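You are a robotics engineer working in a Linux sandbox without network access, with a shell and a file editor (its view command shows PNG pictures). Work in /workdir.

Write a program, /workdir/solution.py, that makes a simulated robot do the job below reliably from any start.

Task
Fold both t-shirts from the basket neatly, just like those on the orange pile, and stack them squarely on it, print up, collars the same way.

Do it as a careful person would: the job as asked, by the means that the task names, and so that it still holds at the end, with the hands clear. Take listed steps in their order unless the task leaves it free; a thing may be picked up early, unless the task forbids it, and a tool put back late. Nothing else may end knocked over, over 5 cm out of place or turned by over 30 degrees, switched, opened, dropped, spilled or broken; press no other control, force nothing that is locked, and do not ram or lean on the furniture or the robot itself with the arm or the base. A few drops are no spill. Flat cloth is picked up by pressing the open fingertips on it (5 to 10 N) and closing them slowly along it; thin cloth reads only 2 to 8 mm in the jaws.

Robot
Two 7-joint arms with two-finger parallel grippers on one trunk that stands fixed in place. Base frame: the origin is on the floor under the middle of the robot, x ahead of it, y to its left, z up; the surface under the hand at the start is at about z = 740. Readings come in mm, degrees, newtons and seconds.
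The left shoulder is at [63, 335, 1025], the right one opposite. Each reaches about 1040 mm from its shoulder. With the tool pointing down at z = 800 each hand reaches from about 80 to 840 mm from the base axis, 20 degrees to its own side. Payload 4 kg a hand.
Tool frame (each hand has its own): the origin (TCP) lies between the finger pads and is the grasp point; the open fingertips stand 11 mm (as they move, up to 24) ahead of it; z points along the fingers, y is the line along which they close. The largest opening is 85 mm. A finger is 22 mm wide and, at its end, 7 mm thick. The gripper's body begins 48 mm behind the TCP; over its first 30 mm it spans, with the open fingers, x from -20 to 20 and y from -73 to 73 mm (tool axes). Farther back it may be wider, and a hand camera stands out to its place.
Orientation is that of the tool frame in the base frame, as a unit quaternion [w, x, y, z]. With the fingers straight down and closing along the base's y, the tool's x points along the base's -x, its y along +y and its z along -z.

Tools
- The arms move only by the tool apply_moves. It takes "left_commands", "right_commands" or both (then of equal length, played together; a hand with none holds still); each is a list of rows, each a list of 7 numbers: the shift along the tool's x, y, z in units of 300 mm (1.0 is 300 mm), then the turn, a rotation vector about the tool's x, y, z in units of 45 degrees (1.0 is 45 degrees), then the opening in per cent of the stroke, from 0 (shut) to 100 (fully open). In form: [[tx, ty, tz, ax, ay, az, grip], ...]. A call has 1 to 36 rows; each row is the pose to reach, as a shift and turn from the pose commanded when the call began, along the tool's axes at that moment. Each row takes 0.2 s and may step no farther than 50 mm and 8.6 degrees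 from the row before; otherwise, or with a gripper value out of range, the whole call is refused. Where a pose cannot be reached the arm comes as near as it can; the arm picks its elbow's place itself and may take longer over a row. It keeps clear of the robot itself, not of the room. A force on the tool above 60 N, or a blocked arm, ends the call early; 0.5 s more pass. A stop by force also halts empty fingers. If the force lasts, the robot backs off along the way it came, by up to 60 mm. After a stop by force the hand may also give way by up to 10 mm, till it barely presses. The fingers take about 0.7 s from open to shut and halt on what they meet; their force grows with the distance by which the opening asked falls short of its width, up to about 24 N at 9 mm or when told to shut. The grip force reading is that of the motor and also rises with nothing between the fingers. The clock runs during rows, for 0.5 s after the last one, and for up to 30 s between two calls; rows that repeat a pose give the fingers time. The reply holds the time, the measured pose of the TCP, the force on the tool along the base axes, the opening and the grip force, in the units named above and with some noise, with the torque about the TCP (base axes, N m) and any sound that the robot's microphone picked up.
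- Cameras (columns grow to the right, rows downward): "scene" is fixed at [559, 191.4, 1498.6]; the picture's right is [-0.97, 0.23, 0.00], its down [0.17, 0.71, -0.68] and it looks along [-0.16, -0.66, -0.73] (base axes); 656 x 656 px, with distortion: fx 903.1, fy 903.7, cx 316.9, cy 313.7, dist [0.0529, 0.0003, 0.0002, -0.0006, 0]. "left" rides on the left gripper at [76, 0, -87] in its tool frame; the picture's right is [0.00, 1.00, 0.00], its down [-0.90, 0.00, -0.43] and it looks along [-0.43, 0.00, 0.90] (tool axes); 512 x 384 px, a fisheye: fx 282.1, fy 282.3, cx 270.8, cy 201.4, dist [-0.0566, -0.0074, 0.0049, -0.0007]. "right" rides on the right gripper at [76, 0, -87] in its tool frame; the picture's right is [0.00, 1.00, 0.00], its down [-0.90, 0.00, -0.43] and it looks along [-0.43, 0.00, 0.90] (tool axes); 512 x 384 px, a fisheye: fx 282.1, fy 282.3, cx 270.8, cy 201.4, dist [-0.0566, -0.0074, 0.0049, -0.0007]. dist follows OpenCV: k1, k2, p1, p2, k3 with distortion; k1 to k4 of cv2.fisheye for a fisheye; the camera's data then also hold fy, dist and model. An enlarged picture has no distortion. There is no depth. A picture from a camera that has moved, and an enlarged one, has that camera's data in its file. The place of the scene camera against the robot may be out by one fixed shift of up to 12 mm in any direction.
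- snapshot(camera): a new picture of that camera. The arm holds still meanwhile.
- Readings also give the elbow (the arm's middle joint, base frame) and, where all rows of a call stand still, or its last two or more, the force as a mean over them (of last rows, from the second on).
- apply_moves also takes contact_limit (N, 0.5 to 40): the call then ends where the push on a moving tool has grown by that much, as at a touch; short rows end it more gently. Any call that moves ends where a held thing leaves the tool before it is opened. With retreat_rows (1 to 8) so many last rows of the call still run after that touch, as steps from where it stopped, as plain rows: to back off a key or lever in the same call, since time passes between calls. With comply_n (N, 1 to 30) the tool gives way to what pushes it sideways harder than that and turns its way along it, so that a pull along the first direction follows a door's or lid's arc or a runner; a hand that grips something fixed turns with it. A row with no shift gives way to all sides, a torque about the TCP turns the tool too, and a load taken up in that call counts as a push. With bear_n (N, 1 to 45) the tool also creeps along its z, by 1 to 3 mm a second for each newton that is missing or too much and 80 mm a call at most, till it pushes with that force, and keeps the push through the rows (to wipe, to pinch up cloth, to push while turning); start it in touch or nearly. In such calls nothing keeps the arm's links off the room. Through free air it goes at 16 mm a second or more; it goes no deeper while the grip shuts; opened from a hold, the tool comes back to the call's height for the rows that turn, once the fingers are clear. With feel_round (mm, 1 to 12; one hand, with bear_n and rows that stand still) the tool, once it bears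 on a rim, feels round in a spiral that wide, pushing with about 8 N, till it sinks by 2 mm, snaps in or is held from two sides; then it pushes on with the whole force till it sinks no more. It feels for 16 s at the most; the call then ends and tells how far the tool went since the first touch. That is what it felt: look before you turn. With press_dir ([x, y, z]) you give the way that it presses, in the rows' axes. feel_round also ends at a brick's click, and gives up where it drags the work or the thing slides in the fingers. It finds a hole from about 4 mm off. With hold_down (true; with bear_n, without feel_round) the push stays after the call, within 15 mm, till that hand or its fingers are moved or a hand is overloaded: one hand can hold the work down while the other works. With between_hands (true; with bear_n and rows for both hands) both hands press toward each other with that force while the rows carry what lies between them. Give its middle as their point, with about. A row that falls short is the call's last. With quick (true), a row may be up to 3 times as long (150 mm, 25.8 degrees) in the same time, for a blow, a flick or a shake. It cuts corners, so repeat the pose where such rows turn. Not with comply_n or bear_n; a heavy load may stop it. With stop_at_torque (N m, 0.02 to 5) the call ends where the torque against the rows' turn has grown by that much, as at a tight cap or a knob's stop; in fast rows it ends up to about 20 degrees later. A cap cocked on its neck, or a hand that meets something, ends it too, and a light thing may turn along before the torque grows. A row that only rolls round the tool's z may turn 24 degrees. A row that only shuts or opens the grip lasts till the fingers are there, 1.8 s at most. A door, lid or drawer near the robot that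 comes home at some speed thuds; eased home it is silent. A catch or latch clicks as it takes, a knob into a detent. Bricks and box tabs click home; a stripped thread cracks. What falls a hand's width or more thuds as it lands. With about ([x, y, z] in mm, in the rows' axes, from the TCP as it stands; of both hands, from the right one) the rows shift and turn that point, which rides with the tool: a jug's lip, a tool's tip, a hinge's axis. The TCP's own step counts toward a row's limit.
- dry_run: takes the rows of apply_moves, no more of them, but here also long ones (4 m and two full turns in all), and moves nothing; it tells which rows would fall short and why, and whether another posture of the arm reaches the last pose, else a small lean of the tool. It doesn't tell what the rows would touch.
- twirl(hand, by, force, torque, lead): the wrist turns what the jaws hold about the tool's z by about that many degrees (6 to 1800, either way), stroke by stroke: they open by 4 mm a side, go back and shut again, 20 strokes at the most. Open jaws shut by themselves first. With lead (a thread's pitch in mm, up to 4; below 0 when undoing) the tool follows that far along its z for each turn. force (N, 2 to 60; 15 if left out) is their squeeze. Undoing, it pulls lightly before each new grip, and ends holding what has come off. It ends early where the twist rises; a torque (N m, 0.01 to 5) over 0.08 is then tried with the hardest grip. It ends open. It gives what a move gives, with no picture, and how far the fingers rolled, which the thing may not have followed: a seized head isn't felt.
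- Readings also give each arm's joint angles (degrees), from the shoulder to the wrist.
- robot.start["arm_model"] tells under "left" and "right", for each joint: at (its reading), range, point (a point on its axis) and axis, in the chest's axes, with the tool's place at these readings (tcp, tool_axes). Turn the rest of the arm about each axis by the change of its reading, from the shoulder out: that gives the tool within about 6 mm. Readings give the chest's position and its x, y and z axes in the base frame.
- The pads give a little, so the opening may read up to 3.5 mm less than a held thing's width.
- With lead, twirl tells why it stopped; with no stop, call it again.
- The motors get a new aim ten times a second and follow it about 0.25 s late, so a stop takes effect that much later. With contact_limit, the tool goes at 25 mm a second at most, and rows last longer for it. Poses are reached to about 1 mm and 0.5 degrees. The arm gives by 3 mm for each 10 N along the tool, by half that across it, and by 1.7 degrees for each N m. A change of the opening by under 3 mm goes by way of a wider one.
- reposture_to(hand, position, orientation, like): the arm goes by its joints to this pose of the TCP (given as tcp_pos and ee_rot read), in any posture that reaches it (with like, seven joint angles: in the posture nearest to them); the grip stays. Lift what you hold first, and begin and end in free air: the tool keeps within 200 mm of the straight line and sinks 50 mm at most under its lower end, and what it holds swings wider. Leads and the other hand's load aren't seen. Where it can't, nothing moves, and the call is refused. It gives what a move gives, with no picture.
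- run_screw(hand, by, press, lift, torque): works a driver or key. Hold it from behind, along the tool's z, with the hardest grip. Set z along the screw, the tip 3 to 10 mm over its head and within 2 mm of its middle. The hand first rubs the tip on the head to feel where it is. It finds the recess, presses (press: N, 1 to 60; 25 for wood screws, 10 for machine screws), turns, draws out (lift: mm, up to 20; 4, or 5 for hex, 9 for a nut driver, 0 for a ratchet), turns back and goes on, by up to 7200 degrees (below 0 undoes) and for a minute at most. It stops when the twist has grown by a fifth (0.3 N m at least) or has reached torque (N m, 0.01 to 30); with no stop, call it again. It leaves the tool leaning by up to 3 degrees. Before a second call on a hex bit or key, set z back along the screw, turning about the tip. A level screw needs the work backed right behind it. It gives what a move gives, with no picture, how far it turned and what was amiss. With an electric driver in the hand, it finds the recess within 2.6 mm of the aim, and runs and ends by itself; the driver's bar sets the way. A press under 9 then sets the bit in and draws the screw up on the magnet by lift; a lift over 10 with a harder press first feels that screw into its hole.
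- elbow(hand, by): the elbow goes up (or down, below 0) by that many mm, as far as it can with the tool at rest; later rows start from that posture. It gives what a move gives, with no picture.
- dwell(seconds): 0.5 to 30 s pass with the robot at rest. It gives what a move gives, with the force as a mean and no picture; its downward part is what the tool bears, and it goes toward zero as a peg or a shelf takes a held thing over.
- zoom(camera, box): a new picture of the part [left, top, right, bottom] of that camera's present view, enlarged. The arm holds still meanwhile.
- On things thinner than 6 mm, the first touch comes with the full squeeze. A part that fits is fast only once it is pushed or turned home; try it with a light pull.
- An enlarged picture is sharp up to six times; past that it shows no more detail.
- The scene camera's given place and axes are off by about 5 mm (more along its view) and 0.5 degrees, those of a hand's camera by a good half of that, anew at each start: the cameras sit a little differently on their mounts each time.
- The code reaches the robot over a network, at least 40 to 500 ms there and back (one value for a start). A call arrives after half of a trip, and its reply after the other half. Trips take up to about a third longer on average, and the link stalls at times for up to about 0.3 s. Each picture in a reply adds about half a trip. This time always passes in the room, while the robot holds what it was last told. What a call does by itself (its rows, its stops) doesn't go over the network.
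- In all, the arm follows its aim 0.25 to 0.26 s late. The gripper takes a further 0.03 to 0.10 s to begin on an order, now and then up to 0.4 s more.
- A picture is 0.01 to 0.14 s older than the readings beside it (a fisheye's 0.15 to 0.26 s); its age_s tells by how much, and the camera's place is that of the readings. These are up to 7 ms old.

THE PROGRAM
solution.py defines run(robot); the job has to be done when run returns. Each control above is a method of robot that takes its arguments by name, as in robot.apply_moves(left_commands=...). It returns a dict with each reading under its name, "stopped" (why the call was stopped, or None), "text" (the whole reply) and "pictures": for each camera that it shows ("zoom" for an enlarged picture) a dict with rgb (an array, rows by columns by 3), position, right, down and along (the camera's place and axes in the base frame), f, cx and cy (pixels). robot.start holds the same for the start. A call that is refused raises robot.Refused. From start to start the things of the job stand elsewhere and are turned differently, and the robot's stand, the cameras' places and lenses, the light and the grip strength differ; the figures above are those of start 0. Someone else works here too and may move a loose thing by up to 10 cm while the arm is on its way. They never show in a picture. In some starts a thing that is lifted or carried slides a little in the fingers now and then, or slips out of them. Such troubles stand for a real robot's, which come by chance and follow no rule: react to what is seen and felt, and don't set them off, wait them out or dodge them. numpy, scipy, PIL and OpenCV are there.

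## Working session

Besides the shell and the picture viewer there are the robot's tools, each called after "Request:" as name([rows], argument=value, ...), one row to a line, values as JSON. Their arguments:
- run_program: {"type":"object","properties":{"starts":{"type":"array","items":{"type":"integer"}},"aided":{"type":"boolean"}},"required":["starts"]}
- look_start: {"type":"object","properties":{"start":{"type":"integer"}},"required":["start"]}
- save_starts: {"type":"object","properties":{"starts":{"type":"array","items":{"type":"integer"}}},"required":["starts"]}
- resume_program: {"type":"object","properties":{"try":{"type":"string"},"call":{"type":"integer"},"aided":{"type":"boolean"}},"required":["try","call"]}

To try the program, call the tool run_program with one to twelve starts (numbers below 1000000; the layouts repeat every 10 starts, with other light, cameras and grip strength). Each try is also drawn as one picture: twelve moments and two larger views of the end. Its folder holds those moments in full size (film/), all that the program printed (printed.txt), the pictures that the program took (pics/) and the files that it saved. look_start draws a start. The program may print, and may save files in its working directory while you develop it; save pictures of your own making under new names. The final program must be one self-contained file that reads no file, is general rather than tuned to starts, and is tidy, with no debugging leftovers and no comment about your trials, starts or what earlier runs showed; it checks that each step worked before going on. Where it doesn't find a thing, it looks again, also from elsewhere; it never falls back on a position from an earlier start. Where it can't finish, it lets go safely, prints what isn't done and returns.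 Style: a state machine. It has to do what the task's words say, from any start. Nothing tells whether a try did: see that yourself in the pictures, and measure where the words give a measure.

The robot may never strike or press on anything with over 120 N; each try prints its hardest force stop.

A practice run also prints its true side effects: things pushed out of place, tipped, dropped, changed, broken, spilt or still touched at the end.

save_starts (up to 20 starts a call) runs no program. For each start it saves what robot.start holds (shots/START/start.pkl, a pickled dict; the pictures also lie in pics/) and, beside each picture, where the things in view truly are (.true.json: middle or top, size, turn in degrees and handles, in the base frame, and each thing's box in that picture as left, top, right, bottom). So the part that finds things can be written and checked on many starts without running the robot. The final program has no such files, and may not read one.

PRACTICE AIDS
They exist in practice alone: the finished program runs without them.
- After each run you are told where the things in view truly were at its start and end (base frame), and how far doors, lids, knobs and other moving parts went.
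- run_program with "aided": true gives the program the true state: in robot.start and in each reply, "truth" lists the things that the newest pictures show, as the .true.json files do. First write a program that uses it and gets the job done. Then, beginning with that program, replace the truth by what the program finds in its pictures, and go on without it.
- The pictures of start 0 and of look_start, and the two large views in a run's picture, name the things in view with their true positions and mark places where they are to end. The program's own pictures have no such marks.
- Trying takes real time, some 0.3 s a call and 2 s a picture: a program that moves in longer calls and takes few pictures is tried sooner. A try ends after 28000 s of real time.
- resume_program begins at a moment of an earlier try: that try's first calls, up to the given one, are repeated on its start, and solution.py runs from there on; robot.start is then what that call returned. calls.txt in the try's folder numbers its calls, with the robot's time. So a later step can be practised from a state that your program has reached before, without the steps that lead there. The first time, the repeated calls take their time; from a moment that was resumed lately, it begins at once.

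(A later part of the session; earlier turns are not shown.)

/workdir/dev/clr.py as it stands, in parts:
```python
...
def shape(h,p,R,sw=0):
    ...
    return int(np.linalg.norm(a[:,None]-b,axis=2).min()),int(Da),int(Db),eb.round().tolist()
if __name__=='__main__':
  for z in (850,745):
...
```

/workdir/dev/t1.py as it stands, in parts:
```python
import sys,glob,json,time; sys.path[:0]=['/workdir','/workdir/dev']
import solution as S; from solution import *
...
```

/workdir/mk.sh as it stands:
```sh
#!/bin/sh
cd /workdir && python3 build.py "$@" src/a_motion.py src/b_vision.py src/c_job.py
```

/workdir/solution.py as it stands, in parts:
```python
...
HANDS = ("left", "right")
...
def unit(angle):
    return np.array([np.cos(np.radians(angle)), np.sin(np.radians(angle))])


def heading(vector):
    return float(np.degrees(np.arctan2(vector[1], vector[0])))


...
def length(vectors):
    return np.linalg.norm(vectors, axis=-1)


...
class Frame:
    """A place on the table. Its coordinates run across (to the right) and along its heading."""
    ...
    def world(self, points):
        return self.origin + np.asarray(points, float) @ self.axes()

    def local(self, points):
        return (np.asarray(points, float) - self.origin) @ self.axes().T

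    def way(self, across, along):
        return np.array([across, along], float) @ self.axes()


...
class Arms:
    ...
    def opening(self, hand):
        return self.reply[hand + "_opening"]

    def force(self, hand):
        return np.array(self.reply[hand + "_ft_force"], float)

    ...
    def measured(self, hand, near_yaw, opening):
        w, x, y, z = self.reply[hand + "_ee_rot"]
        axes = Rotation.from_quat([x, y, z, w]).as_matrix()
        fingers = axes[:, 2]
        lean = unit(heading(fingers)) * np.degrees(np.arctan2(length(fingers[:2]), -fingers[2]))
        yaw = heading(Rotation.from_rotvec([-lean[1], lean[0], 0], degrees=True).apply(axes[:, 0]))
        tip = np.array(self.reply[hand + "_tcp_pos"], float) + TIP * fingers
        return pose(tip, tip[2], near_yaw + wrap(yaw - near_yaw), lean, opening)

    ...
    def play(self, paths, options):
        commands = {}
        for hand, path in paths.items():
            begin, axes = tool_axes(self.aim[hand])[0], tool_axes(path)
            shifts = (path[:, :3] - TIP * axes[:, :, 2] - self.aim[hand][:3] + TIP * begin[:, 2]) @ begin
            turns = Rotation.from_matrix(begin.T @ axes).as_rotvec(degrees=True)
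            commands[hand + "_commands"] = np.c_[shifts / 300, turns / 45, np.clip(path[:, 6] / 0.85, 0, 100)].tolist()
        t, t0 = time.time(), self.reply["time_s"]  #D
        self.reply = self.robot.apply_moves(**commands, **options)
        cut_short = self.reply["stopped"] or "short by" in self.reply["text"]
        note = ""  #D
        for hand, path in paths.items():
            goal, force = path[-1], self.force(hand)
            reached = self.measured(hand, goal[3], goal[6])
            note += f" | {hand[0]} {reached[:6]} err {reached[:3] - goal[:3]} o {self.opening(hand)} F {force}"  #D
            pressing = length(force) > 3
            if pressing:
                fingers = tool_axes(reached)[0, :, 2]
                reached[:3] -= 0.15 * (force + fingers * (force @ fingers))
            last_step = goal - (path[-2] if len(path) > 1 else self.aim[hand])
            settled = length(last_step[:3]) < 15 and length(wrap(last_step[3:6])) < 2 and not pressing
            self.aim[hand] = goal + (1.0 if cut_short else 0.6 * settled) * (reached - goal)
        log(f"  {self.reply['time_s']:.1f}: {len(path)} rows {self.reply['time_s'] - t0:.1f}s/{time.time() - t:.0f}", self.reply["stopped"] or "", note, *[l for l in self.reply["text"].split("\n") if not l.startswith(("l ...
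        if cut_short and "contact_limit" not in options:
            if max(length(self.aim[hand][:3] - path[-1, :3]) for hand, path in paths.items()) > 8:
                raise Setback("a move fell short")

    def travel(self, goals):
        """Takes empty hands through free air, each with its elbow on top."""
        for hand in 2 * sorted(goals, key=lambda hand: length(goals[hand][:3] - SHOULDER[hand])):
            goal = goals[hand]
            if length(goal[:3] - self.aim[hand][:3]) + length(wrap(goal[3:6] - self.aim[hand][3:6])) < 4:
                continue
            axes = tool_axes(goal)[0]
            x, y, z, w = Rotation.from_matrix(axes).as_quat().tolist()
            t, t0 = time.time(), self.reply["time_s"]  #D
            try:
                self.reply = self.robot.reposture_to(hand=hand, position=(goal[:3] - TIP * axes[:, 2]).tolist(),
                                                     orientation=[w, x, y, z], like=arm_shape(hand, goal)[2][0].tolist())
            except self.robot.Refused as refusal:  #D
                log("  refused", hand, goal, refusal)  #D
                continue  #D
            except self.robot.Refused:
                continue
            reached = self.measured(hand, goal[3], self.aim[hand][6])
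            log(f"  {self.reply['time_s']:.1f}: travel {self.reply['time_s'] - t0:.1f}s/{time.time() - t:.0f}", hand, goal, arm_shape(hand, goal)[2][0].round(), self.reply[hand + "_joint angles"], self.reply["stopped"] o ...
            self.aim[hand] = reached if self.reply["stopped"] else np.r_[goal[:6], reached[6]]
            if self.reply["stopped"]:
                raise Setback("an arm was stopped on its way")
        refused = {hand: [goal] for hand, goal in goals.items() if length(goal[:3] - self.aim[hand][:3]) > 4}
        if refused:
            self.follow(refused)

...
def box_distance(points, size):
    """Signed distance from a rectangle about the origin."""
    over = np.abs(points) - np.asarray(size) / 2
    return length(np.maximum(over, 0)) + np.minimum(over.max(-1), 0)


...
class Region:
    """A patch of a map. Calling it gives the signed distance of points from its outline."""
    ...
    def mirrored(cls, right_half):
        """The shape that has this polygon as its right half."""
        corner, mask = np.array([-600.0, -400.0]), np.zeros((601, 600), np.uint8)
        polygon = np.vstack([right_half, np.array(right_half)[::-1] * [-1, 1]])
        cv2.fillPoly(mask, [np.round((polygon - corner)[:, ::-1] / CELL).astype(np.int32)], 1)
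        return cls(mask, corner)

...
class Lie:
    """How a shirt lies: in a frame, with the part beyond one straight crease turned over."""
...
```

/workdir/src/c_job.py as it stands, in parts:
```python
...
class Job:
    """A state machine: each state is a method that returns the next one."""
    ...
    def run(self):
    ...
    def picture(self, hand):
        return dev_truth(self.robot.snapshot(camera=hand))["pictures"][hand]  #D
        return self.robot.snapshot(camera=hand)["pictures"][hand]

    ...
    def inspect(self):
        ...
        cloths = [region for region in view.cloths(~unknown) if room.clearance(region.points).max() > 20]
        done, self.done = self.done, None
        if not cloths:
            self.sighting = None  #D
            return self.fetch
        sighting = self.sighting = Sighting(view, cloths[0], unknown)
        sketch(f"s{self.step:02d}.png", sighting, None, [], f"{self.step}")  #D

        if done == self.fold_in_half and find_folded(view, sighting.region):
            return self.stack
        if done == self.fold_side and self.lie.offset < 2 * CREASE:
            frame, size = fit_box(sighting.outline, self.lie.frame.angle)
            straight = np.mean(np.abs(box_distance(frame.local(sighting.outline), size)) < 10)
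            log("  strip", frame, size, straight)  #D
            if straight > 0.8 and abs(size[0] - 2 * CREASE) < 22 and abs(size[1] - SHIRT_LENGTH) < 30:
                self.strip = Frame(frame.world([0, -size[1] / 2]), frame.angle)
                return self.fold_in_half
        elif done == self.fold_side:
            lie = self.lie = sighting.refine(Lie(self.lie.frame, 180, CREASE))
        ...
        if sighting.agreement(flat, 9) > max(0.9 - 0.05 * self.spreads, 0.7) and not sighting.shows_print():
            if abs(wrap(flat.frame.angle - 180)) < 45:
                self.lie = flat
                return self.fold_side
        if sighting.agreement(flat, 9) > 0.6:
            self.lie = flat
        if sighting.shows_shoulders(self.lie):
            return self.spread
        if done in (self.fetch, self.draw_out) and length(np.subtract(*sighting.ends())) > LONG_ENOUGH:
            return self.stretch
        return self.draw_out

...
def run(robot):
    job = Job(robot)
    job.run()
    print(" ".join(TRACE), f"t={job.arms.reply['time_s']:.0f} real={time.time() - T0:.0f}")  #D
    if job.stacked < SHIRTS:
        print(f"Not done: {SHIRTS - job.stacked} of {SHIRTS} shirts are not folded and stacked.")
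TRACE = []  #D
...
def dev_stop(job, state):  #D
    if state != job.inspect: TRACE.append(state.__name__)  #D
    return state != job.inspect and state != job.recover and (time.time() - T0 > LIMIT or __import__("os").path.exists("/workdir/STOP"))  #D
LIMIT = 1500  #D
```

```bash
cd /workdir
cat > dev/fake.py <<'E'
import sys,os,json,glob,time; sys.path[:0]=['/workdir','/workdir/dev']
import solution as S; from solution import *
LAY=[(460,-475,386,256,24),(605,-424,521,285,22),(618,-322,520,342,21),(519,-426,423,188,-3),(561,-373,490,315,2),(456,-479,407,216,20),(517,-425,457,284,15),(462,-368,354,250,6),(612,-424,517,270,11),(614,-323,555,379,16)]
class Fake:
    class Refused(Exception): pass
    def __init__(s,n,flip):
        bx,by,px,py,ph=LAY[n]; s.B=Frame(np.array([bx,by],float),0); s.P=Frame(np.array([px,py],float),ph); s.edge=bx-274
        s.p={'left':np.array([376.,-11,1031]),'right':np.array([402.,-400,1047])}; s.R={h:np.diag([-1.,1,-1]) for h in HANDS}; s.o={h:85 for h in HANDS}
        s.t=0; s.inb=[120,-120]; s.shape=None; s.logo=None; s.top=782; s.flip=flip; s.start=s.rep()
    def rep(s,**k):
        r=dict(time_s=s.t,stopped=None,text='',**k)
        for h in HANDS:
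            x,y,z,w=Rotation.from_matrix(s.R[h]).as_quat()
            r.update({h+'_tcp_pos':s.p[h].tolist(),h+'_ee_rot':[w,x,y,z],h+'_opening':max(s.o[h],3),h+'_ft_force':[0,0,0],h+'_joint angles':[]})
        return r
    def apply_moves(s,**k):
        for h in HANDS:
            c=k.get(h+'_commands')
            if c is None: continue
            c=np.array(c); assert len(c)<=36
            d=length(np.diff(np.vstack([np.zeros(3),c[:,:3]*300]),axis=0)).max(); r=Rotation.from_rotvec(np.vstack([np.zeros(3),c[:,3:6]*45]),degrees=True)
            a=np.degrees((r[:-1].inv()*r[1:]).magnitude().max()); q=3 if k.get('quick') else 1; assert d<=50*q and a<=8.6*q,(d,a)
            s.p[h]=s.p[h]+s.R[h]@c[-1,:3]*300; s.R[h]=s.R[h]@r[-1].as_matrix(); s.o[h]=c[-1,6]*.85; n=len(c)
        s.t+=.2*n+.8; return s.rep()
    def reposture_to(s,hand,position,orientation,like):
        w,x,y,z=orientation; s.p[hand]=np.array(position); s.R[hand]=Rotation.from_quat([x,y,z,w]).as_matrix(); s.t+=3; return s.rep()
    def zoom(s,camera,box): return s.rep(pictures={'zoom':s.snapshot(camera)['pictures'][camera]})
    def dwell(s,seconds): return s.rep()
    def snapshot(s,camera):
        if camera=='scene': return s.rep(pictures={camera:None})
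        R=s.R[camera]; pic=dict(position=s.p[camera]+R@[76,0,-87],right=R[:,1],down=R@[-.903,0,-.43],along=R@[-.43,0,.903],f=282,fy=282,cx=270,cy=201,dist=[0,0,0,0],model='fisheye')
        v,u=np.indices((384,512)); x,y=(u-270)/282,(v-201)/282; th=np.hypot(x,y)+1e-9
        ray=(np.sin(th)/th*x)[...,None]*pic['right']+(np.sin(th)/th*y)[...,None]*pic['down']+np.cos(th)[...,None]*pic['along']
        at=lambda z:(pic['position']+ray*((z-pic['position'][2])/np.minimum(ray[...,2],-1e-3))[...,None])[...,:2]
        im=np.zeros((384,512,3),'u1')+np.array([130,140,145],'u1'); T=at(740); O=(190,100,40)
        im[(T[...,0]<s.edge+14)&(T[...,0]>s.edge)]=(170,150,110)
        for a in s.inb:
            q=s.B.local(at(750)); im[(length(q-[0,a])<85)|(box_distance(q-[-np.sign(a)*55,a*.55],(45,60))<0)]=O
        if s.shape: im[s.shape(at(746))<0]=O
        if s.logo is not None: im[length(at(746)-s.logo)<45]=(220,220,230)
        im[np.abs(box_distance(s.B.local(at(790)),(274,494)))<3]=230
        im[box_distance(s.P.local(at(s.top)),(180,212))<0]=O; im[length(s.P.local(at(s.top))-[0,-33])<45]=(220,220,230)
        pic['rgb']=im; return s.rep(pictures={camera:pic})
orig=S.Job.let_go
def let_go(job,step,ways,*a,**k):
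    f=job.robot; A={h:job.arms.aim[h][:2].copy() for h in ways}; n=step.__name__; f.logo=None
    if n in('fetch','draw_out'):
        if n=='fetch': f.inb.remove(min(f.inb,key=lambda a:length(f.B.world([0,a])-job.held[0])))
        (h,p),=A.items(); F=Frame(p,heading(-ways[h])); Rg=Region.mirrored([(10,-20),(60,100),(90,330),(8,490)]); f.shape=lambda q:Rg(F.local(q))
    elif n=='stretch':
        d=heading(A['right']-A['left']); F=Frame(0,d+51); F.origin=A['left']-20*unit(d)-F.way(-160,0); L=Lie(F,-51,-100.7); f.shape=L.distance
        if f.flip: f.logo=F.world([0,288])
    elif n=='spread':
        F=Frame((A['left']+A['right'])/2,heading(A['left']-A['right'])+90); f.F=Frame(F.world([0,-347]),F.angle); f.shape=Lie(f.F).distance; f.k=0
        if f.flip==2: f.logo=f.F.world([0,288]); f.flip=3
        elif f.flip==3: f.logo=f.F.world([0,288]); f.flip=0
    elif n=='fold_side':
        f.k+=1; f.shape=Lie(f.F,180,84).distance if f.k==1 else lambda q:box_distance(f.F.local(q)-[0,215],(170,430))
    elif n=='fold_in_half':
        F=Frame((A['left']+A['right'])/2,f.F.angle); f.shape=lambda q:box_distance(F.local(q)-[0,70],(178,215)); f.logo=F.world([0,103])
    else: f.shape=None; f.top+=21
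    return orig(job,step,ways,*a,**k)
S.Job.let_go=let_go
if __name__=='__main__':
  for a in sys.argv[1:]:
    n,flip=int(a[0]),int(a[1]); d=f'/tmp/fake{a}'; os.system(f'rm -rf {d}; mkdir {d}'); os.chdir(d); S.TRACE.clear(); S.LIMIT=1e9; S.T0=time.time(); S.SHIRTS=int(a[2]) if len(a)>2 else 1; S.MOST_STEPS=24*S.SHIRTS
    print(a,end=' '); S.run(Fake(n,flip))
E
python3 dev/fake.py 50; grep -v -e rows -e travel /tmp/fake50/log.txt | cut -c1-260
```

```text
50 survey fetch stretch spread fold_side fold_side fold_in_half stack check_pile t=257 real=22
== 0 survey t=0 real=0
  basket 2.01 Frame(origin=array([ 456., -480.]), angle=0)
  pile [(Frame(origin=array([407.1, 216.1]), angle=np.float64(19.950276853973094)), array([178.5, 210.6]), array([376.1, 204.7]))]
== 1 inspect t=8 real=1
  pile [(Frame(origin=array([407., 216.]), angle=np.float64(20.017955178246616)), array([178.6, 210.5]), array([376. , 204.7]))]
  basket 2.67 Frame(origin=array([ 456., -478.]), angle=0)
== 2 fetch t=17 real=2
  basket 2.98 Frame(origin=array([ 456., -478.]), angle=0)
  plan 0.0 Frame(origin=array([250., -50.]), angle=10) {'right': (array([ 389.8, -536. ]), -24, array([66.3, -1.7, -4.9]))}
== 3 inspect t=49 real=3
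  pile [(Frame(origin=array([407.1, 216. ]), angle=np.float64(19.999591998984165)), array([178.6, 210.6]), array([375.9, 204.7]))]
  basket 2.65 Frame(origin=array([ 456., -478.]), angle=0)
  lie Lie(frame=Frame(origin=array([ 339.7, -252.8]), angle=np.float64(42.91228947692207)), crease=np.float64(-41.19678309317743), offset=np.float64(-161.52667606467648)) flat Frame(origin=array([195.2, 105. ]), angle=np.float64(-9.541532412587314)) 0.23 area 
  shoulders 0.28 0.52 [ 1. -1. -1.] [  8.7 -37.2]
== 4 stretch t=61 real=4
  plan 0.0 Frame(origin=array([450.,  70.]), angle=120) {'left': (array([700. ,  28.7]), 2, array([272.1,   0.8, -10.7])), 'right': (array([263.4, -47.8]), -169, array([100.6,   0. ,   0. ]))}
  stretched 216.62648601385897 29.373513986141063
== 5 inspect t=87 real=6
  pile [(Frame(origin=array([407., 216.]), angle=np.float64(20.01568815895409)), array([178.6, 210.5]), array([376. , 204.7]))]
  basket 2.65 Frame(origin=array([ 456., -478.]), angle=0)
  lie Lie(frame=Frame(origin=array([521.8, 228.9]), angle=np.float64(261.03161345451656)), crease=np.float64(-50.94991443635505), offset=np.float64(-101.96074667673287)) flat Frame(origin=array([521.2, 228.2]), angle=np.float64(-98.70239542239065)) 0.68 area 0
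  shoulders 1.0 0.68 [-1. -1. -1.] [359.7 359.7]
== 6 spread t=99 real=7
  places [(np.float64(1.4), Frame(origin=array([660.,  50.]), angle=150)), (np.float64(1.4), Frame(origin=array([650.,  70.]), angle=155)), (np.float64(1.6), Frame(origin=array([690., -20.]), angle=195))]
  plan 0.0 Frame(origin=array([690., -20.]), angle=195) {'left': (array([307.2, -78. ]), -129, array([-39.4,   3.5,  -2.8])), 'right': (array([ 634.6, -129.9]), -68, array([22. , 10.5,  4.2]))}
== 7 inspect t=124 real=10
  pile []
  basket 2.65 Frame(origin=array([ 456., -478.]), angle=0)
  lie Lie(frame=Frame(origin=array([691.9, -19.5]), angle=np.float64(195.01913698417)), crease=np.float64(193.89585681993597), offset=np.float64(153.68014599189007)) flat Frame(origin=array([691.9, -19.5]), angle=np.float64(-165.00488441167684)) 1.0 area 0.99 
== 8 fold_side t=133 real=11
  plan 0.0 Frame(origin=array([691.9, -19.5]), angle=np.float64(-165.00488441167684)) {'right': (array([ 415.7, -271.7]), -134, array([-44.3,   0. ,  -0. ])), 'left': (array([ 693.2, -155.8]), -89, array([ 1. , 26.4, -0.1]))}
== 9 inspect t=152 real=12
  pile []
  basket 2.65 Frame(origin=array([ 456., -478.]), angle=0)
  one side Lie(frame=Frame(origin=array([692.1, -20.1]), angle=np.float64(-165.01186184804482)), crease=np.float64(180.01382728896732), offset=np.float64(82.61947102280017)) 1.0
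== 10 fold_side t=161 real=13
  plan 0.0 Frame(origin=array([692.1, -20.1]), angle=np.float64(-165.01186184804482)) {'left': (array([325.8,  60.7]), 164, array([434.3,  -1. ,  -3.7])), 'right': (array([625.1,  98.7]), 119, array([389. ,   2.1,   1.2]))}
== 11 inspect t=181 real=15
  pile [(Frame(origin=array([407. , 216.1]), angle=np.float64(20.012678705920916)), array([178.6, 210.5]), array([376. , 204.7]))]
  basket 2.65 Frame(origin=array([ 456., -478.]), angle=0)
  strip Frame(origin=array([484.2, -75.1]), angle=np.float64(-164.98937427428606)) [168.6 428.6] 1.0
== 12 fold_in_half t=193 real=16
  plan 0.1 Frame(origin=array([676.7, -23.5]), angle=np.float64(-164.98937427428606)) {'left': (array([298.5, -60.7]), -165, array([-75. ,   5.5, -20.7])), 'right': (array([ 330.6, -180.5]), -165, array([-75. ,  -8. ,  24.9]))}
== 13 inspect t=212 real=18
  pile [(Frame(origin=array([407., 216.]), angle=np.float64(20.024899067396007)), array([178.6, 210.5]), array([376.1, 204.7]))]
  basket 2.65 Frame(origin=array([ 456., -478.]), angle=0)
== 14 stack t=221 real=19
  bundle [(Frame(origin=array([574.7, -50.9]), angle=np.float64(15.003644214366952)), array([173.4, 209.6]), array([543.4, -59.5]))]
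  plan 0.0 Frame(origin=array([308.6, 180.1]), angle=np.float64(20.024899067396007)) {'left': (array([614.6,  19.8]), 15, array([285. ,   6.1, -22.9])), 'right': (array([644.6, -92.3]), 15, array([285. ,  -7.2,  26.7]))}
== 15 check_pile t=251 real=22
  pile [(Frame(origin=array([407., 216.]), angle=np.float64(19.992391229189515)), array([178.6, 210.6]), array([376. , 204.8]))]
```

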